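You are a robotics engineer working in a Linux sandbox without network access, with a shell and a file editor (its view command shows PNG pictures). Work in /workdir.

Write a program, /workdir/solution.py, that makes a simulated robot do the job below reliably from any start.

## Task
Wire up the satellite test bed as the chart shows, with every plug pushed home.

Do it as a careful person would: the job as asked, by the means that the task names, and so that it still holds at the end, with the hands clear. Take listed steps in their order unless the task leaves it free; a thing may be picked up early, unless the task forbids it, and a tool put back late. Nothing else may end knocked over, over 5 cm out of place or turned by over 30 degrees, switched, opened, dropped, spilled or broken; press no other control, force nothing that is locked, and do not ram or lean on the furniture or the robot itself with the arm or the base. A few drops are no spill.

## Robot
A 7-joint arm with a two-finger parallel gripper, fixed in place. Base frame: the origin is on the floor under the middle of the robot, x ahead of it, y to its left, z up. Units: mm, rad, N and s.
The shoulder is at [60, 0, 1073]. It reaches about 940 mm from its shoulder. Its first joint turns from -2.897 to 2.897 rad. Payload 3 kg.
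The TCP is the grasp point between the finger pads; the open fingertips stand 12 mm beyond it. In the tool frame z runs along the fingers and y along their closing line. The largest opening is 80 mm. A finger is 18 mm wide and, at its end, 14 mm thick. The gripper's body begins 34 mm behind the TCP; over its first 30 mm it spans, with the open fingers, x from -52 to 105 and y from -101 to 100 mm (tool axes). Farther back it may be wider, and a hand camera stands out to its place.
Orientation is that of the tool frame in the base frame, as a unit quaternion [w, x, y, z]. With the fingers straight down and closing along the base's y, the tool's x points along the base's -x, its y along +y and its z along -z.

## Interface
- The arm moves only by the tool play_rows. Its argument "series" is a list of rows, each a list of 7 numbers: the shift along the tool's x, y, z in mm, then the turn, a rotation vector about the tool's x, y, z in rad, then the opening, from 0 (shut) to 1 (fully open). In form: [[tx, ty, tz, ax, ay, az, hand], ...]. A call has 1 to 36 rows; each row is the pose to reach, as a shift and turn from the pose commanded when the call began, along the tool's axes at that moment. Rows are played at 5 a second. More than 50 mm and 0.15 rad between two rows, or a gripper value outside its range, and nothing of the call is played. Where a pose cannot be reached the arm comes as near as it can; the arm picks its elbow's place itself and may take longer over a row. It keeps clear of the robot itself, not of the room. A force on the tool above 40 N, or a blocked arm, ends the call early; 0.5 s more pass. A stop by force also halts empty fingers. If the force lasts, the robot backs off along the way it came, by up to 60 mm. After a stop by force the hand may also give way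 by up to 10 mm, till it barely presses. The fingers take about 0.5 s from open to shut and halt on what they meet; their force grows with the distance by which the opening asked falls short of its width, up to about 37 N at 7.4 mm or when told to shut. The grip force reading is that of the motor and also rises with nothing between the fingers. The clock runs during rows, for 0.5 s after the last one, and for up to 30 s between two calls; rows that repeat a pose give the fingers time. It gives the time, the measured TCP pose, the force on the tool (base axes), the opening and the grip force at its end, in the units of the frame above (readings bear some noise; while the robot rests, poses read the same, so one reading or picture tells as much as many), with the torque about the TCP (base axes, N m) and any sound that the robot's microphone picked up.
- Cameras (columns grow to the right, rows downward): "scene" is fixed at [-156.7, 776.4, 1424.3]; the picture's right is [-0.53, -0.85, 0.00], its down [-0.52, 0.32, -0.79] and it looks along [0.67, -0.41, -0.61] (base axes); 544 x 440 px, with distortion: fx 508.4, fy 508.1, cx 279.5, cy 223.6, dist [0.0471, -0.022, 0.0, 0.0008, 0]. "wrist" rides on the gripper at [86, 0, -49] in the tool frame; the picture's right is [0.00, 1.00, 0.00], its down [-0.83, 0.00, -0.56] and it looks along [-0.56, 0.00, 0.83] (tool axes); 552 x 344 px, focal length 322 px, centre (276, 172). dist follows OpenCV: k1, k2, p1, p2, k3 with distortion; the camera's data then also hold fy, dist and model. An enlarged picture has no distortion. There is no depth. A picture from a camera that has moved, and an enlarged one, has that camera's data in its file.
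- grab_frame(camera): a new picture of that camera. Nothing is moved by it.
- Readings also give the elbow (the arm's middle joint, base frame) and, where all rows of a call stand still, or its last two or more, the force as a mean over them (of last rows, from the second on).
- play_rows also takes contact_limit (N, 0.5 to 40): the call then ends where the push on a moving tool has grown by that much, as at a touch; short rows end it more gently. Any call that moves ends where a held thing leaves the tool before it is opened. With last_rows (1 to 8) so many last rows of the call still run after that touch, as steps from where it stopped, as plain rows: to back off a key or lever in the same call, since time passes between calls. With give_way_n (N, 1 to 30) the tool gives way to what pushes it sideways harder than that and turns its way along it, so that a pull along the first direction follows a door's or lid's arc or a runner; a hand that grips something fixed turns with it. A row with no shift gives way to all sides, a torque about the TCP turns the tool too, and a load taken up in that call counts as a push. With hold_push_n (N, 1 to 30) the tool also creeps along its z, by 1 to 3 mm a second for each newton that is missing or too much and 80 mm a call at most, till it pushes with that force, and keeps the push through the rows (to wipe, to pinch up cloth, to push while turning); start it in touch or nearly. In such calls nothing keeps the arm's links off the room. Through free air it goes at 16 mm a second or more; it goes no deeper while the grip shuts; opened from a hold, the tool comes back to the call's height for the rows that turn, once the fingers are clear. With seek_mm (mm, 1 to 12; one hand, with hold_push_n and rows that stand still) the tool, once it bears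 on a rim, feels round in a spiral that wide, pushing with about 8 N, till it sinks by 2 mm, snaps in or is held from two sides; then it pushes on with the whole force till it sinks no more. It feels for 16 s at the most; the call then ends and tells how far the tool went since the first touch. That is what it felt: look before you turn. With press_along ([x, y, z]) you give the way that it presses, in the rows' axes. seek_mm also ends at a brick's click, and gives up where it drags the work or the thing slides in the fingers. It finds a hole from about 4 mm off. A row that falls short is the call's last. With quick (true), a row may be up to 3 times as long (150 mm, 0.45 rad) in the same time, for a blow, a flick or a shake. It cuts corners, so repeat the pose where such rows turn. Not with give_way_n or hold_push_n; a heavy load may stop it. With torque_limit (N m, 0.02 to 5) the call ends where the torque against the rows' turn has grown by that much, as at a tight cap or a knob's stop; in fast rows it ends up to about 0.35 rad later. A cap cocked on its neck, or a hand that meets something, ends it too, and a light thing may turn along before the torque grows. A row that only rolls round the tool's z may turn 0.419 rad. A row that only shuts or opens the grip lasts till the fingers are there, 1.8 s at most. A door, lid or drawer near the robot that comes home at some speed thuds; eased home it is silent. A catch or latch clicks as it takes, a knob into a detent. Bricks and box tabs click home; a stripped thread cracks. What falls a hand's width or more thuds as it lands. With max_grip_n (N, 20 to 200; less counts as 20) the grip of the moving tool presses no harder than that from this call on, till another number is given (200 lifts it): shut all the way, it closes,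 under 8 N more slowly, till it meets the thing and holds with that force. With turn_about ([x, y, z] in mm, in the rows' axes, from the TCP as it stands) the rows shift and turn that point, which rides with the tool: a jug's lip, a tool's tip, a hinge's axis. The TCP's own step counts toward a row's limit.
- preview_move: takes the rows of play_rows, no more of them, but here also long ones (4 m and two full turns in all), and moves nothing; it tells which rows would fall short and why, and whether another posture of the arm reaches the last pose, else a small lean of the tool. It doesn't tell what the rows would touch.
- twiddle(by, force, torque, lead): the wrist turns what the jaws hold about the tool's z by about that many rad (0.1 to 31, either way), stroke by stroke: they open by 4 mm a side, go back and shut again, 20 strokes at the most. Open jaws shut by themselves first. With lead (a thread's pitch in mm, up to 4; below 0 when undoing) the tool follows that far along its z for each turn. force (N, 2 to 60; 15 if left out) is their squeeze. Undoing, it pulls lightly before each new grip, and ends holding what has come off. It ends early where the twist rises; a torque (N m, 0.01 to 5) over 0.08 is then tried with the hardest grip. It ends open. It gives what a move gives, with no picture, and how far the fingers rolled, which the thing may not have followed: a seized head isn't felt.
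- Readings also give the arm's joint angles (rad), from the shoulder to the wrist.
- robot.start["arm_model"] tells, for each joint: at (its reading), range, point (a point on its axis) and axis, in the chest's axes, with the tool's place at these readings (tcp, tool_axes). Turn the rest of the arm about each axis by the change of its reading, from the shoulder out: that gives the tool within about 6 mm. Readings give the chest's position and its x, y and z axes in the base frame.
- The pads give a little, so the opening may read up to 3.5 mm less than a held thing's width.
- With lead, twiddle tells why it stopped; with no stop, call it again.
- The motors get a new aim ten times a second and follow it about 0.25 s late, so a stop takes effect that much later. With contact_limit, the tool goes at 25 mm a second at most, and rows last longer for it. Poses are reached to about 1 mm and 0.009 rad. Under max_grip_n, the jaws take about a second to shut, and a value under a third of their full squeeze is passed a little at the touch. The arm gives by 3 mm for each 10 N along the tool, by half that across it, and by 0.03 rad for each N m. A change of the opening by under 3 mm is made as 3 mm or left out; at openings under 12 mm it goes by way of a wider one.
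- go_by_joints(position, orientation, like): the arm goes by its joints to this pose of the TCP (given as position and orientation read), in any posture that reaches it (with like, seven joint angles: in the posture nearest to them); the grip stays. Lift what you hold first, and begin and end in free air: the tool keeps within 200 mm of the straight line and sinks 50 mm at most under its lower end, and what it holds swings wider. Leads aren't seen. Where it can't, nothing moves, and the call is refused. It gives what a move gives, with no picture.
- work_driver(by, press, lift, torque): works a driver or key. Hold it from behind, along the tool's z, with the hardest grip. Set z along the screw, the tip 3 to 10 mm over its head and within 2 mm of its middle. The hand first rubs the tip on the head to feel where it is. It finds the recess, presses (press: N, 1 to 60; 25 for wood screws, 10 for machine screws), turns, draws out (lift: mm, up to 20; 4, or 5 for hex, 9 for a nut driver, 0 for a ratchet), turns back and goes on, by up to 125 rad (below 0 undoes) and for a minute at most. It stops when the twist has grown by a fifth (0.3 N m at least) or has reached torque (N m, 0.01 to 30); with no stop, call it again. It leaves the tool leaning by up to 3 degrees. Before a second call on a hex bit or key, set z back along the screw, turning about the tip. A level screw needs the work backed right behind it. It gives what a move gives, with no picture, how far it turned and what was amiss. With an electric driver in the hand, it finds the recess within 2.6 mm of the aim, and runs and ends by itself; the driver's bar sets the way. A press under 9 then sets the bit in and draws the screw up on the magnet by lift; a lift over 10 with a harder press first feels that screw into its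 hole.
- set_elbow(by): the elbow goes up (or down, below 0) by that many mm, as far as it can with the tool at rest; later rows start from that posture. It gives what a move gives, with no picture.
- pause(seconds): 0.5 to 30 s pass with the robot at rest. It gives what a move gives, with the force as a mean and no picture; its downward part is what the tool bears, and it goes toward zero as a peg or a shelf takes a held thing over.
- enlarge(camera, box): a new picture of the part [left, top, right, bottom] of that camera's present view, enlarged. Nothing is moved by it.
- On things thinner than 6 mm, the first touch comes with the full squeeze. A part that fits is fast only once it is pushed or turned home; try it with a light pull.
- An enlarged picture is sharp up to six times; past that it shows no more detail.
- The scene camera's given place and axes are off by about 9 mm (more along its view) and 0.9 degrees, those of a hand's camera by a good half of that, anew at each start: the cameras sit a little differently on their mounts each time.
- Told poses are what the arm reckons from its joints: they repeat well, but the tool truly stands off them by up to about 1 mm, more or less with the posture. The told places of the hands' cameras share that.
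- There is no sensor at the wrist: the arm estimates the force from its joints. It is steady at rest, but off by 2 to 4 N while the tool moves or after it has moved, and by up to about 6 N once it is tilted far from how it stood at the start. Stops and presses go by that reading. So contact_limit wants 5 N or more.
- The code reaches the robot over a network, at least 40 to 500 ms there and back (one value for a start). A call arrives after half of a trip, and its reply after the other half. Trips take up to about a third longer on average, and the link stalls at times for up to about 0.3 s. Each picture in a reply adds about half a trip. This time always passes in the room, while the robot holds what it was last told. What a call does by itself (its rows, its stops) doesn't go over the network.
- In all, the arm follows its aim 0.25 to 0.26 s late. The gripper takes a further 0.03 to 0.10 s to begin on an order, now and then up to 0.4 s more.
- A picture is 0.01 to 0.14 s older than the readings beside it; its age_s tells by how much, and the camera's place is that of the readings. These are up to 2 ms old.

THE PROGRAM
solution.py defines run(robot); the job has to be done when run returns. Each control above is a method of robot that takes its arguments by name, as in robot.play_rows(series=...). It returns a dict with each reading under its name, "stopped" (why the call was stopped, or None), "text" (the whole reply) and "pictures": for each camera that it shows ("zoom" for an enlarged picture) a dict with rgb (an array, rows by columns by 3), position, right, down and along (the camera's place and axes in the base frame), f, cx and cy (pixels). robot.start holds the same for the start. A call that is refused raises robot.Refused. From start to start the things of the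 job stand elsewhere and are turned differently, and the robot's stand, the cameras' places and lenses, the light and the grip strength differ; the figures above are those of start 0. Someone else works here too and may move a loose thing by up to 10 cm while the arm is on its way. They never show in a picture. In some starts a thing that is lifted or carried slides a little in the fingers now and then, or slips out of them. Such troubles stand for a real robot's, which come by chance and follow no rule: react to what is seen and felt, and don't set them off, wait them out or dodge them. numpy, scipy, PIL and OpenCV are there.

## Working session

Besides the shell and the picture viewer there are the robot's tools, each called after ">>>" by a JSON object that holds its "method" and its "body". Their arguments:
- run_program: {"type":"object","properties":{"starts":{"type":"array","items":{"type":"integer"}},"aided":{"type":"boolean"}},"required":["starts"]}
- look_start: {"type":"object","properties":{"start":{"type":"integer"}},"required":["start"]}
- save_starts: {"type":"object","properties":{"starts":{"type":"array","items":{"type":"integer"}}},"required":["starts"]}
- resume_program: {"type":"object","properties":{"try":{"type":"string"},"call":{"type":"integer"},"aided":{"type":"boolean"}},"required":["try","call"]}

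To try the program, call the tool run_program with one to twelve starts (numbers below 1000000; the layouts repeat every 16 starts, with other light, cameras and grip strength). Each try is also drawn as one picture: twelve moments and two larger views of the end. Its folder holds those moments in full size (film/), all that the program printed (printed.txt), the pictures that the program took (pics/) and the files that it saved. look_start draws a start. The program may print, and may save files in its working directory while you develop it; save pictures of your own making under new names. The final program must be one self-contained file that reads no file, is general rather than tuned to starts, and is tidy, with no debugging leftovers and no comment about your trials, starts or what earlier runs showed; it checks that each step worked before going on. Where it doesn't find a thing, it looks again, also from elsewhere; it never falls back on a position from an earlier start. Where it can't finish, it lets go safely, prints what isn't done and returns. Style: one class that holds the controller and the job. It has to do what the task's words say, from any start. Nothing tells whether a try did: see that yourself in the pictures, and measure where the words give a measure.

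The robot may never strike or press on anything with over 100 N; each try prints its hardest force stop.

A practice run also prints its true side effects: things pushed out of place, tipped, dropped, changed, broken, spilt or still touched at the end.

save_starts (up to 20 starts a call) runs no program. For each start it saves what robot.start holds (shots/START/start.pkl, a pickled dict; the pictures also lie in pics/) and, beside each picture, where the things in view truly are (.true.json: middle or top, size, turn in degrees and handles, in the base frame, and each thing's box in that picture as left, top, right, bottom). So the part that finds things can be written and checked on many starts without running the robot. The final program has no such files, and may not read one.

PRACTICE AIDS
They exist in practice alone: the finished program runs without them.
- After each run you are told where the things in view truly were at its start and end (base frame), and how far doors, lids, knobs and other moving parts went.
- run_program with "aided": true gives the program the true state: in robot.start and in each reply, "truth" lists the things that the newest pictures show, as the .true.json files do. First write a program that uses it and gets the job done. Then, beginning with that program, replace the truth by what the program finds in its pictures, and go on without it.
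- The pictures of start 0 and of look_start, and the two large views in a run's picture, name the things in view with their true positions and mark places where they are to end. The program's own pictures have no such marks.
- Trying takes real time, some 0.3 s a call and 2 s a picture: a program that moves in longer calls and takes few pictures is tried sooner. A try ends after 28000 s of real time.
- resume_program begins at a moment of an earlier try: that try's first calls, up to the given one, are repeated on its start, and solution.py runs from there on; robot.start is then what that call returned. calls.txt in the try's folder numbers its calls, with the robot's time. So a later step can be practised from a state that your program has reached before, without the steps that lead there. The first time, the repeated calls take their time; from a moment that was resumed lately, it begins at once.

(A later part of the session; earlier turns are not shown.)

View /workdir/v/a.png

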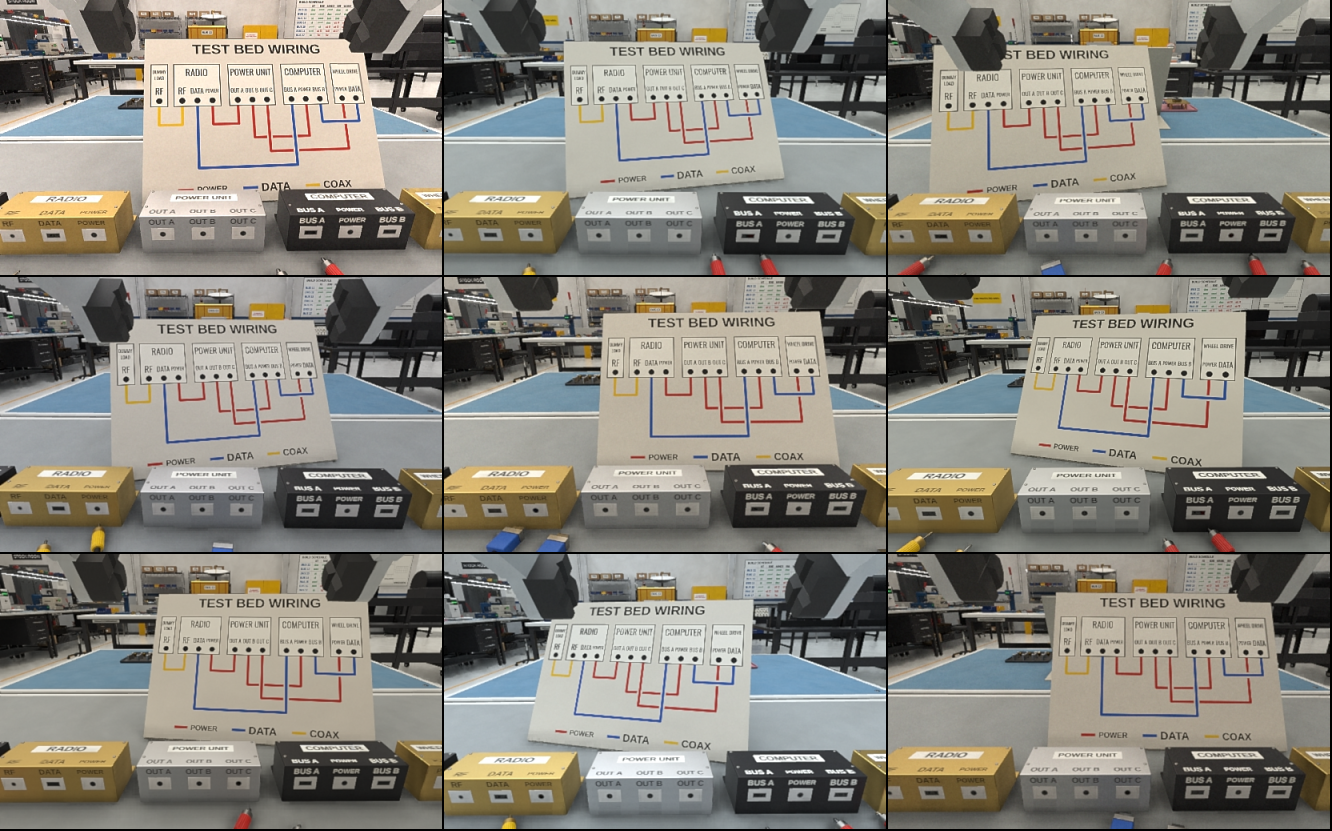

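```bash
cd /workdir && ls && cat base.py vis.py mont.py
```

```text
base.py
cal0.pkl
cal2.pkl
cal5.pkl
cal9.pkl
dbg.txt
ex1.py
ex2.py
ex3.py
ex4.py
ex5.py
ex6.py
kin.py
mont.py
pics
runs
shots
solution.py
start0
v
vis.py
import numpy as np, cv2, pickle, time
from scipy.spatial.transform import Rotation as Rot
np.set_printoptions(precision=2,suppress=True,linewidth=200)
_lf=open("dbg.txt","w")
def print_(*a): print(*a,file=_lf,flush=True)
def rot_of(q): return Rot.from_quat([q[1],q[2],q[3],q[0]]).as_matrix()
def facing(yaw,tilt=0.0):
    """tool down, camera behind, looking along yaw; tilt>0 swings the fingers forward"""
    base=np.array([[-1,0,0],[0,1,0],[0,0,-1.]])
    return Rot.from_euler('z',yaw).as_matrix()@Rot.from_euler('y',-tilt).as_matrix()@base
class B:
    def __init__(s,robot):
        s.r=robot; s.take(robot.start); s.hand=min(1,robot.start['finger_gap']/80); s.log=[]
    def take(s,o):
        s.o=o; s.p=np.array(o['position'],float); s.R=rot_of(o['orientation']); return o
    def go(s,p=None,R=None,hand=None,step=40,turn=0.13,hold=0,**kw):
        p=s.p if p is None else np.array(p,float); R=s.R if R is None else R
        if hand is not None: s.hand=hand
        d=s.R.T@(p-s.p); rv=Rot.from_matrix(s.R.T@R).as_rotvec()
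        n=int(max(1,np.ceil(np.linalg.norm(d)/step),np.ceil(np.linalg.norm(rv)/turn)))
        rows=[list(d*k/n)+list(rv*k/n)+[s.hand] for k in range(1,n+1)]
        rows+= [rows[-1]]*hold
        t=time.time()
        o=s.take(s.r.play_rows(series=[[float(x) for x in r] for r in rows],**kw))
        print_('go',p,'err',s.p-p,Rot.from_matrix(s.R@R.T).as_rotvec()*1000,'F',o['ft_force'],'gap',o['finger_gap'],o['gripper_force'],o['stopped'],'t',o['time'],'real %.1f'%(time.time()-t))
        return o
    def shot(s,name,cam='wrist',box=None):
        t=time.time()
        o=s.r.grab_frame(camera=cam) if box is None else s.r.enlarge(camera=cam,box=[float(b) for b in box])
        pic=list(o['pictures'].values())[0]
        print_('shot',name,'real %.1f'%(time.time()-t),pic['rgb'].shape)
        s.log.append(dict(name=name,pic=pic,p=s.p.copy(),R=s.R.copy(),box=box,truth=o.get('truth')))
        cv2.imwrite(f'my_{name}.png',np.array(pic['rgb'],np.uint8)[:,:,::-1])
        pickle.dump(s.log,open('log.pkl','wb'))
        return o
from scipy.optimize import least_squares
from scipy import ndimage as ndi
import itertools
UP=np.array([0,0,1.])
class View:
    def __init__(s,pic):
        s.rgb=np.asarray(pic['rgb'],np.uint8); s.f=pic['f']; s.c=np.array([pic['cx'],pic['cy']])-0.5
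        s.p0=np.array(pic['position'],float)
        s.R0=Rot.from_matrix(np.column_stack([pic['right'],pic['down'],pic['along']])).as_matrix()
        s.p,s.R=s.p0,s.R0
    def mount(s,m):
        s.p=s.p0+s.R0@m[:3]; s.R=s.R0@Rot.from_rotvec(m[3:6]).as_matrix(); return s
    def proj(s,P):
        d=(P-s.p)@s.R
        return s.c+s.f*d[...,:2]/np.maximum(d[...,2:],1.)
    def ray(s,uv):
        q=(np.asarray(uv,float)-s.c)/s.f
        return np.concatenate([q,np.ones_like(q[...,:1])],-1)@s.R.T
    def hit(s,uv,z):
        r=s.ray(uv); return s.p+r*(z-s.p[2])/r[...,2:]
    def sample(s,P,img=None):
        uv=s.proj(P).astype(np.float32)
        return cv2.remap(s.rgb if img is None else img,uv[...,0],uv[...,1],cv2.INTER_LINEAR)
def gold_pair(v,span=525.):
    rgb=cv2.GaussianBlur(v.rgb,(0,0),1).astype(np.float32)
    grey=np.median((rgb+1)/(rgb.mean(2,keepdims=True)+1),axis=(0,1))
    hsv=cv2.cvtColor((rgb/grey).astype(np.float32),cv2.COLOR_RGB2HSV)
    m=((hsv[...,0]>30)&(hsv[...,0]<58)&(hsv[...,1]>0.3)&(hsv[...,2]>40)).astype(np.uint8)
    m=cv2.morphologyEx(m,cv2.MORPH_CLOSE,np.ones((7,7),np.uint8))
    m=cv2.morphologyEx(ndi.binary_fill_holes(m).astype(np.uint8),cv2.MORPH_OPEN,np.ones((9,9),np.uint8))
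    n,lab,st,cen=cv2.connectedComponentsWithStats(m)
    best=None
    for i,j in itertools.combinations(range(1,n),2):
        r=v.ray(cen[[i,j]])
        if r[:,2].max()>-0.1: continue
        r=r/-r[:,2:]
        drop=span/np.linalg.norm(r[0]-r[1])
        P=v.p+r*drop
        area=st[[i,j],4]*(((P-v.p)@v.R[:,2])/v.f)**2
        mid=P.mean(0)
        if area.min()<1800 or area.max()>22000 or not 400<np.hypot(*mid[:2])<1100 or not 500<mid[2]<1000: continue
        if best is None or area.min()>best[0]:
            nrm=np.cross(UP,P[0]-P[1])/span; nrm*=np.sign(nrm@mid)
            best=(area.min(),mid,np.arctan2(nrm[1],nrm[0]),area)
    return best
HOLES={'yellow':(5.0,5.0),'red':(7.0,7.0),'blue':(16.2,6.4)}
def plate_template(kind,res):
    k=4; x=(np.arange(-int(12.5/res)*k-k//2,int(12.5/res)*k+k//2)+.5)*res/k; y=(np.arange(-int(7.5/res)*k-k//2,int(7.5/res)*k+k//2)+.5)*res/k
    X,Y=np.meshgrid(x,y); w,h=HOLES[kind]
    m=(abs(X)<w/2)&(abs(Y)<h/2) if w!=h else np.hypot(X,Y)<w/2
    t=cv2.resize(1-m.astype(np.float32),None,fx=1/k,fy=1/k,interpolation=cv2.INTER_AREA)
    return cv2.GaussianBlur(t,(0,0),0.6/res)
def find_holes(v,c,yaw,half=(450,45),res=0.5,least=0.8):
    rt=np.array([np.sin(yaw),-np.cos(yaw),0])
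    s,z=np.meshgrid(np.arange(-half[0],half[0],res),np.arange(half[1],-half[1],-res))
    P=c+rt*s[...,None]+UP*z[...,None]
    rgb=v.sample(P,v.rgb.astype(np.float32)); g=rgb.mean(2)
    sc=[]
    for k in HOLES:
        t=plate_template(k,res); r=cv2.matchTemplate(g,t,cv2.TM_CCOEFF_NORMED)
        sc.append(np.pad(r,((t.shape[0]//2,)*2,(t.shape[1]//2,)*2)))
    sc=np.array(sc); best=sc.max(0)*(ndi.minimum_filter(g,t.shape)>0)
    out=[]
    for i,j in np.argwhere((best==ndi.maximum_filter(best,int(20/res)))&(best>least)):
        k=sc[:,i,j].argmax(); m=sc[k]
        dj=0.5*(m[i,j-1]-m[i,j+1])/(m[i,j-1]-2*m[i,j]+m[i,j+1]); di=0.5*(m[i-1,j]-m[i+1,j])/(m[i-1,j]-2*m[i,j]+m[i+1,j])
        Q=P[i,j]+(rt*dj-UP*di)*res
        out.append((list(HOLES)[k],Q,v.proj(Q),best[i,j],(Q-c)@rt))
    return sorted(out,key=lambda h:h[4])
SS=np.cumsum([0,75,50,50,85,50,50,85,50,50,80,50.]); SS-=SS[-1]/2
KK='yellow yellow blue red red red red blue red blue red blue'.split()
def match_row(H):
    if len(H)<3: return []
    s=np.array([h[4] for h in H]); same=np.array([[ (h[0]=='blue')==(k=='blue') for k in KK] for h in H])
    best=(0,[])
    for scale in np.arange(0.75,1.3,0.01):
        for off in np.arange(-120,120,2.):
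            d=np.where(same,abs(s[:,None]-off-scale*SS),99.); e=d.min(1)
            sc=np.maximum(0,1-(e/12)**2).sum()-abs(off)/400
            if sc>best[0]: best=(sc,[(j,H[i][2]) for i,j in enumerate(d.argmin(1)) if e[i]<10])
    return best[1]
def adjust(seen,m,c,yaw):
    x0=np.r_[m,c,yaw]
    def res(x):
        P=x[6:9]+SS[:,None]*np.array([np.sin(x[9]),-np.cos(x[9]),0])
        return np.concatenate([(v.mount(x[:6]).proj(P[[j for j,_ in M]])-np.array([u for _,u in M])).ravel() for v,M in seen]+[x[:3]/25,x[3:6]/0.04])
    r=least_squares(res,x0,x_scale=np.r_[1,1,1,[.01]*3,1,1,1,.01])
    r=least_squares(res,r.x,loss='soft_l1',f_scale=0.3,x_scale=np.r_[1,1,1,[.01]*3,1,1,1,.01])
    return r.x[:6],r.x[6:9],r.x[9],r.fun[:-6]
import sys,cv2,numpy as np
def mont(ims,out,cols=3,scale=1.0,labels=None):
    ims=[cv2.resize(i,None,fx=scale,fy=scale,interpolation=cv2.INTER_AREA if scale<1 else cv2.INTER_CUBIC) for i in ims]
    H=max(i.shape[0] for i in ims);W=max(i.shape[1] for i in ims)
    ims=[np.pad(i,((0,H-i.shape[0]+2),(0,W-i.shape[1]+2),(0,0))) for i in ims]
    if labels:
        for i,l in zip(ims,labels): cv2.putText(i,l,(3,14),0,0.5,(0,0,0),3);cv2.putText(i,l,(3,14),0,0.5,(0,255,0),1)
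    while len(ims)%cols: ims.append(np.zeros_like(ims[0]))
    cv2.imwrite(out,np.vstack([np.hstack(ims[i:i+cols]) for i in range(0,len(ims),cols)]))
if __name__=='__main__':
    out,cols,scale=sys.argv[1],int(sys.argv[2]),float(sys.argv[3]); fs=sys.argv[4:]
    mont([cv2.imread(f) for f in fs],out,cols,scale,[f.split('/')[-1][:-4] for f in fs])
```

```bash
cd /workdir && cat solution.py && cat kin.py && ls runs && ls runs/005_start1 && cat runs/005_start1/solution.py | tail -80
```

```text
import numpy as np, cv2, pickle, time
from scipy.spatial.transform import Rotation as Rot
np.set_printoptions(precision=2,suppress=True,linewidth=200)
_lf=open("dbg.txt","w")
def print_(*a): print(*a,file=_lf,flush=True)
def rot_of(q): return Rot.from_quat([q[1],q[2],q[3],q[0]]).as_matrix()
def facing(yaw,tilt=0.0):
    """tool down, camera behind, looking along yaw; tilt>0 swings the fingers forward"""
    base=np.array([[-1,0,0],[0,1,0],[0,0,-1.]])
    return Rot.from_euler('z',yaw).as_matrix()@Rot.from_euler('y',-tilt).as_matrix()@base
class B:
    def __init__(s,robot):
        s.r=robot; s.take(robot.start); s.hand=min(1,robot.start['finger_gap']/80); s.log=[]
    def take(s,o):
        s.o=o; s.p=np.array(o['position'],float); s.R=rot_of(o['orientation']); return o
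    def go(s,p=None,R=None,hand=None,step=40,turn=0.13,hold=0,**kw):
        p=s.p if p is None else np.array(p,float); R=s.R if R is None else R
        if hand is not None: s.hand=hand
        d=s.R.T@(p-s.p); rv=Rot.from_matrix(s.R.T@R).as_rotvec()
        n=int(max(1,np.ceil(np.linalg.norm(d)/step),np.ceil(np.linalg.norm(rv)/turn)))
        rows=[list(d*k/n)+list(rv*k/n)+[s.hand] for k in range(1,n+1)]
        rows+= [rows[-1]]*hold
        t=time.time()
        o=s.take(s.r.play_rows(series=[[float(x) for x in r] for r in rows],**kw))
        print_('go',p,'err',s.p-p,Rot.from_matrix(s.R@R.T).as_rotvec()*1000,'F',o['ft_force'],'gap',o['finger_gap'],o['gripper_force'],o['stopped'],'t',o['time'],'real %.1f'%(time.time()-t))
        return o
    def shot(s,name,cam='wrist',box=None):
        t=time.time()
        o=s.r.grab_frame(camera=cam) if box is None else s.r.enlarge(camera=cam,box=[float(b) for b in box])
        pic=list(o['pictures'].values())[0]
        print_('shot',name,'real %.1f'%(time.time()-t),pic['rgb'].shape)
        s.log.append(dict(name=name,pic=pic,p=s.p.copy(),R=s.R.copy(),box=box,truth=o.get('truth')))
        cv2.imwrite(f'my_{name}.png',np.array(pic['rgb'],np.uint8)[:,:,::-1])
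        pickle.dump(s.log,open('log.pkl','wb'))
        return o
from scipy.optimize import least_squares
from scipy import ndimage as ndi
import itertools
UP=np.array([0,0,1.])
class View:
    def __init__(s,pic):
        s.rgb=np.asarray(pic['rgb'],np.uint8); s.f=pic['f']; s.c=np.array([pic['cx'],pic['cy']])-0.5
        s.p0=np.array(pic['position'],float)
        s.R0=Rot.from_matrix(np.column_stack([pic['right'],pic['down'],pic['along']])).as_matrix()
        s.p,s.R=s.p0,s.R0
    def mount(s,m):
        s.p=s.p0+s.R0@m[:3]; s.R=s.R0@Rot.from_rotvec(m[3:6]).as_matrix(); return s
    def proj(s,P):
        d=(P-s.p)@s.R
        return s.c+s.f*d[...,:2]/np.maximum(d[...,2:],1.)
    def ray(s,uv):
        q=(np.asarray(uv,float)-s.c)/s.f
        return np.concatenate([q,np.ones_like(q[...,:1])],-1)@s.R.T
    def hit(s,uv,z):
        r=s.ray(uv); return s.p+r*(z-s.p[2])/r[...,2:]
    def sample(s,P,img=None):
        uv=s.proj(P).astype(np.float32)
        return cv2.remap(s.rgb if img is None else img,uv[...,0],uv[...,1],cv2.INTER_LINEAR)
def gold_pair(v,span=525.):
    rgb=cv2.GaussianBlur(v.rgb,(0,0),1).astype(np.float32)
    grey=np.median((rgb+1)/(rgb.mean(2,keepdims=True)+1),axis=(0,1))
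    hsv=cv2.cvtColor((rgb/grey).astype(np.float32),cv2.COLOR_RGB2HSV)
    m=((hsv[...,0]>30)&(hsv[...,0]<58)&(hsv[...,1]>0.3)&(hsv[...,2]>40)).astype(np.uint8)
    m=cv2.morphologyEx(m,cv2.MORPH_CLOSE,np.ones((7,7),np.uint8))
    m=cv2.morphologyEx(ndi.binary_fill_holes(m).astype(np.uint8),cv2.MORPH_OPEN,np.ones((9,9),np.uint8))
    n,lab,st,cen=cv2.connectedComponentsWithStats(m)
    best=None
    for i,j in itertools.combinations(range(1,n),2):
        r=v.ray(cen[[i,j]])
        if r[:,2].max()>-0.1: continue
        r=r/-r[:,2:]
        drop=span/np.linalg.norm(r[0]-r[1])
        P=v.p+r*drop
        area=st[[i,j],4]*(((P-v.p)@v.R[:,2])/v.f)**2
        mid=P.mean(0)
        if area.min()<1800 or area.max()>22000 or not 400<np.hypot(*mid[:2])<1100 or not 500<mid[2]<1000: continue
        if best is None or area.min()>best[0]:
            nrm=np.cross(UP,P[0]-P[1])/span; nrm*=np.sign(nrm@mid)
            best=(area.min(),mid,np.arctan2(nrm[1],nrm[0]),area)
    return best
HOLES={'yellow':(5.0,5.0),'red':(7.0,7.0),'blue':(16.2,6.4)}
def plate_template(kind,res):
    k=4; x=(np.arange(-int(12.5/res)*k-k//2,int(12.5/res)*k+k//2)+.5)*res/k; y=(np.arange(-int(7.5/res)*k-k//2,int(7.5/res)*k+k//2)+.5)*res/k
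    X,Y=np.meshgrid(x,y); w,h=HOLES[kind]
    m=(abs(X)<w/2)&(abs(Y)<h/2) if w!=h else np.hypot(X,Y)<w/2
    t=cv2.resize(1-m.astype(np.float32),None,fx=1/k,fy=1/k,interpolation=cv2.INTER_AREA)
    return cv2.GaussianBlur(t,(0,0),0.6/res)
def find_holes(v,c,yaw,half=(450,45),res=0.5,least=0.8):
    rt=np.array([np.sin(yaw),-np.cos(yaw),0])
    s,z=np.meshgrid(np.arange(-half[0],half[0],res),np.arange(half[1],-half[1],-res))
    P=c+rt*s[...,None]+UP*z[...,None]
    rgb=v.sample(P,v.rgb.astype(np.float32)); g=rgb.mean(2)
    sc=[]
    for k in HOLES:
        t=plate_template(k,res); r=cv2.matchTemplate(g,t,cv2.TM_CCOEFF_NORMED)
        sc.append(np.pad(r,((t.shape[0]//2,)*2,(t.shape[1]//2,)*2)))
    sc=np.array(sc); best=sc.max(0)*(ndi.minimum_filter(g,t.shape)>0)
    out=[]
    for i,j in np.argwhere((best==ndi.maximum_filter(best,int(20/res)))&(best>least)):
        k=sc[:,i,j].argmax(); m=sc[k]
        dj=0.5*(m[i,j-1]-m[i,j+1])/(m[i,j-1]-2*m[i,j]+m[i,j+1]); di=0.5*(m[i-1,j]-m[i+1,j])/(m[i-1,j]-2*m[i,j]+m[i+1,j])
        Q=P[i,j]+(rt*dj-UP*di)*res
        out.append((list(HOLES)[k],Q,v.proj(Q),best[i,j],(Q-c)@rt))
    return sorted(out,key=lambda h:h[4])
SS=np.cumsum([0,75,50,50,85,50,50,85,50,50,80,50.]); SS-=SS[-1]/2
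KK='yellow yellow blue red red red red blue red blue red blue'.split()
def match_row(H):
    if len(H)<3: return []
    s=np.array([h[4] for h in H]); same=np.array([[ (h[0]=='blue')==(k=='blue') for k in KK] for h in H])
    best=(0,[])
    for scale in np.arange(0.75,1.3,0.01):
        for off in np.arange(-120,120,2.):
            d=np.where(same,abs(s[:,None]-off-scale*SS),99.); e=d.min(1)
            sc=np.maximum(0,1-(e/12)**2).sum()-abs(off)/400
            if sc>best[0]: best=(sc,[(j,H[i][2]) for i,j in enumerate(d.argmin(1)) if e[i]<10])
    return best[1]
def adjust(seen,m,c,yaw):
    x0=np.r_[m,c,yaw]
    def res(x):
        P=x[6:9]+SS[:,None]*np.array([np.sin(x[9]),-np.cos(x[9]),0])
        return np.concatenate([(v.mount(x[:6]).proj(P[[j for j,_ in M]])-np.array([u for _,u in M])).ravel() for v,M in seen]+[x[:3]/25,x[3:6]/0.04])
    r=least_squares(res,x0,x_scale=np.r_[1,1,1,[.01]*3,1,1,1,.01])
    r=least_squares(res,r.x,loss='soft_l1',f_scale=0.3,x_scale=np.r_[1,1,1,[.01]*3,1,1,1,.01])
    return r.x[:6],r.x[6:9],r.x[9],r.fun[:-6]
def run(robot):
    b=B(robot)
    c=np.array([610.49,401.6,771.4]); yaw=np.radians(45.02); tz=c[2]-30
    n=np.array([np.cos(yaw),np.sin(yaw),0]); rt=np.array([n[1],-n[0],0]); Z=UP
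    B_=np.array([rt,n,Z])
    def fine(p,R):
        for i in range(5):
            if np.linalg.norm(b.p-p)<0.35: break
            b.go(b.p+(p-b.p)*0.7,hold=1)
    for s_,tilt in [(-200,0),(-200,0.3),(-30,0),(-30,0.3)]:
        P=c+rt*s_-n*70; P[2]=tz+60
        b.go(P+Z*30,facing(yaw,tilt),hand=0.1); b.go(P-Z*38); b.go(P-Z*54,step=1.5,contact_limit=7); print_('## touch',tilt,b.p[2]-tz,b.o['ft_force'],b.o['stopped']); b.go(P+Z*30)
    def job(name,x,y,yw,kind,j,tilt=0.25):
        print_('## =====',name)
        L={'r':10,'y':14,'b':9}[kind]; W=24 if kind=='b' else 14
        yw=np.radians(yw+90); a=np.array([np.cos(yw),np.sin(yw),0])
        g=np.array([x,y,tz+7])-a*L/2
        R=facing(yw,tilt); h=12*np.cos(tilt)+9*np.sin(tilt)+1.0-7
        t=g+Z*h-a*h*np.tan(tilt)
        b.go(t+Z*70,R,hand=(W+10)/80); b.go(t+Z*20,R); b.go(t,R,step=10); fine(t,R)
        box=[226,264,354,344]
        b.shot(name+'_0',box=box)
        rel=b.R.T@(g-b.p); rel[1]=0
        b.go(hand=0); b.shot(name+'_1',box=box)
        b.go(b.p+Z*45,step=20)
        R=facing(yaw,tilt); S=c+rt*SS[j]; home=S-n*19-R@rel
        b.go(home-n*(L+24)+Z*20,R,step=25)
        tests=[('p',o) for o in [(0,0),(1,0),(-1,0),(0,1),(0,-1),(2,0),(-2,0),(0,2),(0,-2)]]+[('s',o) for o in [(0,0),(2,0),(0,2),(-2.5,-2.5)]]+[('p',(0,0))]
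        for k,(mode,off) in enumerate(tests):
            pre=home-n*(L+3)+rt*off[0]+Z*off[1]
            b.go(pre,R,step=10); fine(pre,R); p0=B_@(b.p-home)
            f0=np.array(b.o['ft_force']); t0=b.o['time']
            if mode=='p': o=b.go(b.p+n*(L+3+7),step=2,contact_limit=28)
            else: o=b.take(robot.play_rows(series=[[0.]*7]*8,hold_push_n=26,seek_mm=5,press_along=[float(x) for x in R.T@n]))
            F=B_@(np.array(o['ft_force'])-f0)
            print_('##',mode,off,p0,B_@(b.p-home),F.round(),'%.0fs'%(o['time']-t0),str(o['stopped'])[:150 if mode=='s' or k==0 else 10],o.get('heard'),[(k,v) for k,v in o.items() if k not in robot.start and k!='heard' and 'joints allow' not in k])
            b.shot(f'{name}_t{k}',box=box)
            if k==len(tests)-1: break
            o=b.go(b.p-n*((b.p-home)@n+L+14),step=2)
        b.go(b.p-n*3.5); b.go(hand=(W+8)/80); b.go(b.p+Z*45-n*10,step=20); b.shot(name+'5')
    job('b',486,405,-28,'b',7)
    job('y',409,411,-37,'y',1)
    job('a',299,538,-13,'r',3)
from base import *
from scipy.optimize import minimize, least_squares
d=pickle.load(open('shots/0/start.pkl','rb')); M=d['arm_model']; chest=np.array(d['chest position'])
at=np.array(M['at']); pt=np.array(M['point']); ax=np.array(M['axis']); ax/=np.linalg.norm(ax,axis=1)[:,None]; rg=np.array(M['range'])
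def fk(q):
    R=np.eye(3); t=np.zeros(3)
    Rs=Rot.from_rotvec(ax*(q-at)[:,None]).as_matrix()
    for i in range(7):
        t=t+R@(pt[i]-Rs[i]@pt[i]); R=R@Rs[i]
    return chest+t+R@np.array(M['tcp']), R@np.array(M['tool_axes']).T
def ik(p,R):
    q0=np.array([np.arctan2(p[1],p[0]-60),0.9,0,1.2,0,0.8,0])
    def res(q):
        a,B=fk(q); return np.r_[a-p,300*Rot.from_matrix(B@R.T).as_rotvec(),q[2]*3]
    r=least_squares(res,q0,bounds=(rg[:,0],rg[:,1])); return r.x,np.linalg.norm(r.fun[:6])
if __name__=='__main__':
  for p,yaw in [((882,168,776),.785),((235,815,776),.785),((742.5,-454,776),0),((807,235,754),.96),((192,805,754),.49),((852,72,754),.58)]:
    for tilt in [0,0.15,0.25,0.35,0.45]:
        q,e=ik(np.array(p,float),facing(yaw,tilt)); print(p,tilt,q,'%.1f'%e)
002_start1
003_start0
004_start0
004_start2
004_start5
004_start9
005_start1
005_start10
005_start12
005_start13
005_start15
005_start3
005_start4
005_start6
005_start7
005_start8
006_start0
007_start0
calls.txt
dbg.txt
film
film.png
log.pkl
my_chart.png
my_s0.png
my_s1.png
my_s2.png
my_s3.png
my_s4.png
my_s5.png
my_s6.png
my_top0.png
my_top1.png
my_top2.png
pics
printed.txt
solution.py
    m=((hsv[...,0]>30)&(hsv[...,0]<58)&(hsv[...,1]>0.3)&(hsv[...,2]>40)).astype(np.uint8)
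    m=cv2.morphologyEx(m,cv2.MORPH_CLOSE,np.ones((7,7),np.uint8))
    m=cv2.morphologyEx(ndi.binary_fill_holes(m).astype(np.uint8),cv2.MORPH_OPEN,np.ones((9,9),np.uint8))
    n,lab,st,cen=cv2.connectedComponentsWithStats(m)
    best=None
    for i,j in itertools.combinations(range(1,n),2):
        r=v.ray(cen[[i,j]])
        if r[:,2].max()>-0.1: continue
        r=r/-r[:,2:]
        drop=span/np.linalg.norm(r[0]-r[1])
        P=v.p+r*drop
        area=st[[i,j],4]*(((P-v.p)@v.R[:,2])/v.f)**2
        mid=P.mean(0)
        if area.min()<1800 or area.max()>22000 or not 400<np.hypot(*mid[:2])<1100 or not 500<mid[2]<1000: continue
        if best is None or area.min()>best[0]:
            nrm=np.cross(UP,P[0]-P[1])/span; nrm*=np.sign(nrm@mid)
            best=(area.min(),mid,np.arctan2(nrm[1],nrm[0]),area)
    return best
HOLES={'yellow':(5.0,5.0),'red':(7.0,7.0),'blue':(16.2,6.4)}
def plate_template(kind,res):
    k=4; x=(np.arange(-int(12.5/res)*k-k//2,int(12.5/res)*k+k//2)+.5)*res/k; y=(np.arange(-int(7.5/res)*k-k//2,int(7.5/res)*k+k//2)+.5)*res/k
    X,Y=np.meshgrid(x,y); w,h=HOLES[kind]
    m=(abs(X)<w/2)&(abs(Y)<h/2) if w!=h else np.hypot(X,Y)<w/2
    t=cv2.resize(1-m.astype(np.float32),None,fx=1/k,fy=1/k,interpolation=cv2.INTER_AREA)
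    return cv2.GaussianBlur(t,(0,0),0.6/res)
def find_holes(v,c,yaw,half=(450,45),res=0.5,least=0.8):
    rt=np.array([np.sin(yaw),-np.cos(yaw),0])
    s,z=np.meshgrid(np.arange(-half[0],half[0],res),np.arange(half[1],-half[1],-res))
    P=c+rt*s[...,None]+UP*z[...,None]
    rgb=v.sample(P,v.rgb.astype(np.float32)); g=rgb.mean(2)
    sc=[]
    for k in HOLES:
        t=plate_template(k,res); r=cv2.matchTemplate(g,t,cv2.TM_CCOEFF_NORMED)
        sc.append(np.pad(r,((t.shape[0]//2,)*2,(t.shape[1]//2,)*2)))
    sc=np.array(sc); best=sc.max(0)*(ndi.minimum_filter(g,t.shape)>0)
    out=[]
    for i,j in np.argwhere((best==ndi.maximum_filter(best,int(20/res)))&(best>least)):
        k=sc[:,i,j].argmax(); m=sc[k]
        dj=0.5*(m[i,j-1]-m[i,j+1])/(m[i,j-1]-2*m[i,j]+m[i,j+1]); di=0.5*(m[i-1,j]-m[i+1,j])/(m[i-1,j]-2*m[i,j]+m[i+1,j])
        Q=P[i,j]+(rt*dj-UP*di)*res
        out.append((list(HOLES)[k],Q,v.proj(Q),best[i,j],(Q-c)@rt))
    return sorted(out,key=lambda h:h[4])
SS=np.cumsum([0,75,50,50,85,50,50,85,50,50,80,50.]); SS-=SS[-1]/2
KK='yellow yellow blue red red red red blue red blue red blue'.split()
def match_row(H):
    if len(H)<3: return []
    s=np.array([h[4] for h in H]); same=np.array([[ (h[0]=='blue')==(k=='blue') for k in KK] for h in H])
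    best=(0,[])
    for scale in np.arange(0.75,1.3,0.01):
        for off in np.arange(-120,120,2.):
            d=np.where(same,abs(s[:,None]-off-scale*SS),99.); e=d.min(1)
            sc=np.maximum(0,1-(e/12)**2).sum()-abs(off)/400
            if sc>best[0]: best=(sc,[(j,H[i][2]) for i,j in enumerate(d.argmin(1)) if e[i]<10])
    return best[1]
def adjust(seen,m,c,yaw):
    x0=np.r_[m,c,yaw]
    def res(x):
        P=x[6:9]+SS[:,None]*np.array([np.sin(x[9]),-np.cos(x[9]),0])
        return np.concatenate([(v.mount(x[:6]).proj(P[[j for j,_ in M]])-np.array([u for _,u in M])).ravel() for v,M in seen]+[x[:3]/25,x[3:6]/0.04])
    r=least_squares(res,x0,x_scale=np.r_[1,1,1,[.01]*3,1,1,1,.01])
    r=least_squares(res,r.x,loss='soft_l1',f_scale=0.3,x_scale=np.r_[1,1,1,[.01]*3,1,1,1,.01])
    return r.x[:6],r.x[6:9],r.x[9],r.fun[:-6]
def run(robot):
    b=B(robot)
    _,c,yaw,_=gold_pair(View(robot.start['pictures']['scene']))
    n=np.array([np.cos(yaw),np.sin(yaw),0]); l=np.array([-n[1],n[0],0]); Z=UP
    c=c-n*20+l*50; m=np.zeros(6); seen=[]
    for k,(a,dist,dyaw,tilt) in enumerate([(0,400,0,0.2),(230,230,0.5,0.3),(200,210,-0.3,0.1),(50,200,0,-0.05),(0,200,0,0.45),(-200,210,0.3,0.2),(-230,230,-0.5,0.3)]):
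        R=facing(yaw+dyaw,tilt)
        b.go(c+l*a-R@(np.array([85.3,0,-48.8])+dist*np.array([-0.562,0,0.827])),R,hold=2); b.shot(f's{k}')
        v=View(b.log[-1]['pic']).mount(m); M=match_row(find_holes(v,c,yaw,half=(480,90)))
        if M: seen.append((v,M))
        m,c,yaw,f=adjust(seen,m,c,yaw)
        n=np.array([np.cos(yaw),np.sin(yaw),0]); l=np.array([-n[1],n[0],0])
        print_(len(M),m,c,yaw,f.std())
    print(c,'%.2f %.2f'%(np.degrees(yaw),f.std()))
    b.log[0]['cal']=(m,c,yaw)
    b.go(c-n*170+Z*230,facing(yaw,0.65),hold=2); b.shot('chart')
    for k,a in enumerate([-300,0,300]):
        b.go(c+l*a-n*180+Z*240,facing(yaw,-0.4),hold=2); b.shot(f'top{k}')
```

```bash
cd /workdir && ls v && python mont.py v/a.png 3 1.0 runs/005_start3/my_top2.png runs/005_start3/my_top1.png runs/005_start3/my_top0.png runs/005_start3/my_chart.png runs/005_start12/my_chart.png runs/005_start12/my_top1.png
```

```text
a.png
b.png
scene0.png
scene1.png
scene2.png
scene3.png
wrist0.png
wrist1.png
wrist2.png
wrist3.png
```

View /workdir/v/a.png

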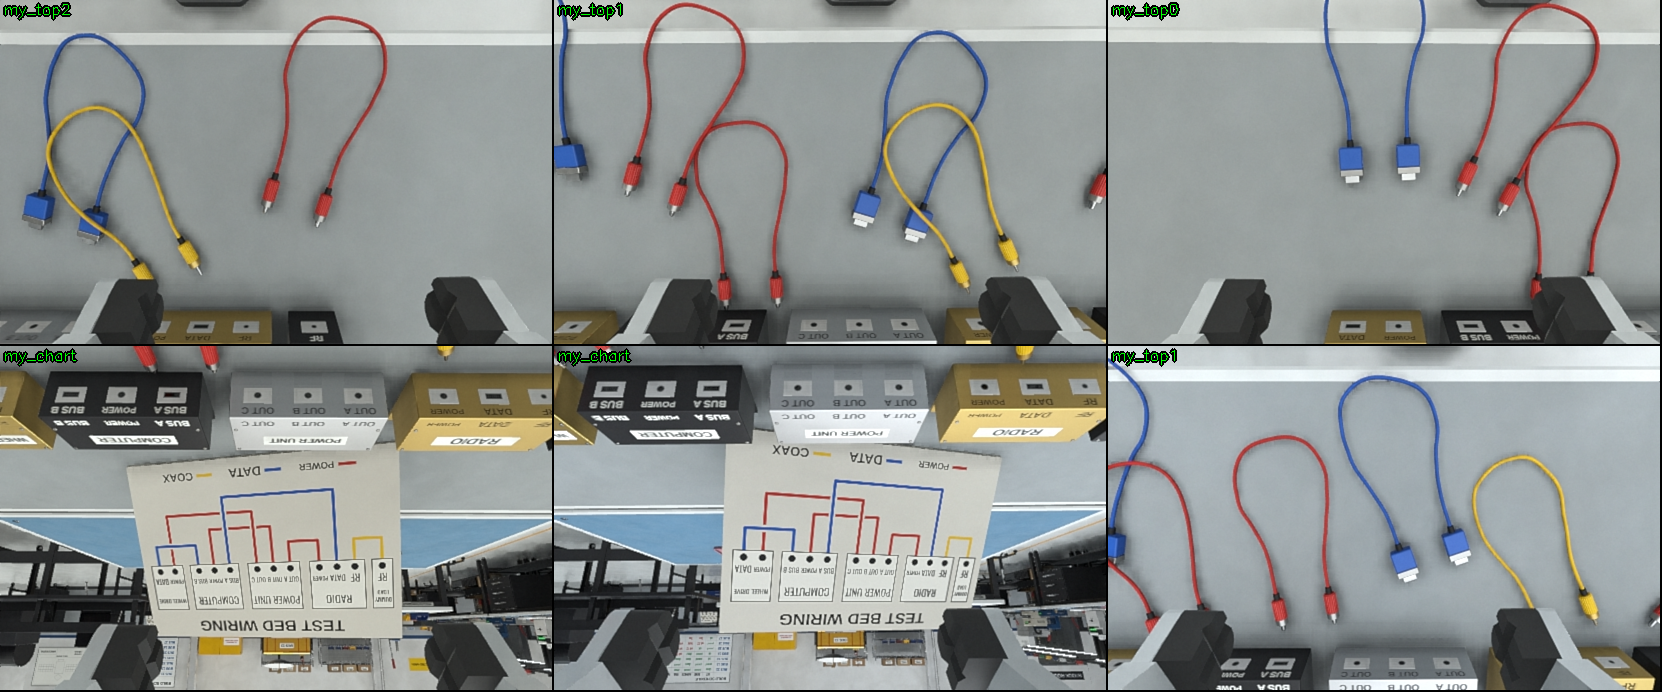

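View /workdir/start0/pics/000_scene.png

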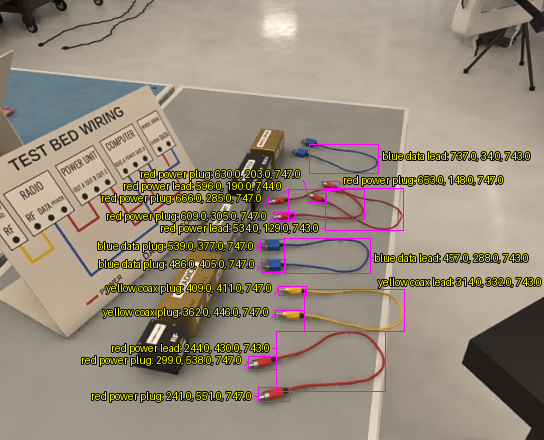

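```bash
cd /workdir && r=runs/007_start0; python mont.py v/a.png 3 0.9 $r/my_b_0.png $r/my_b_1.png $r/my_b_t0.png $r/my_y_0.png $r/my_y_1.png $r/my_y_t0.png $r/my_a_1.png $r/my_a_t0.png $r/my_y_t8.png; head -30 $r/calls.txt | cut -c1-150; ls $r/pics | wc -l; wc -l $r/calls.txt
```

```text
1 4.0 s play_rows
2 5.8 s play_rows
3 8.9 s play_rows
4 10.7 s play_rows
5 11.9 s play_rows
6 13.0 s play_rows
7 15.6 s play_rows
8 16.8 s play_rows
9 18.4 s play_rows
10 19.7 s play_rows
11 21.1 s play_rows
12 22.1 s play_rows
13 23.6 s play_rows
14 24.9 s play_rows
15 26.2 s play_rows
16 27.2 s play_rows
17 28.5 s play_rows
18 30.3 s play_rows
19 32.3 s play_rows
20 33.4 s play_rows
21 34.4 s play_rows
22 35.5 s play_rows
23 36.5 s play_rows
24 37.5 s play_rows
25 37.7 s enlarge
26 38.8 s play_rows
27 39.0 s enlarge
28 40.3 s play_rows
29 42.5 s play_rows
30 43.8 s play_rows
106
396 runs/007_start0/calls.txt
```

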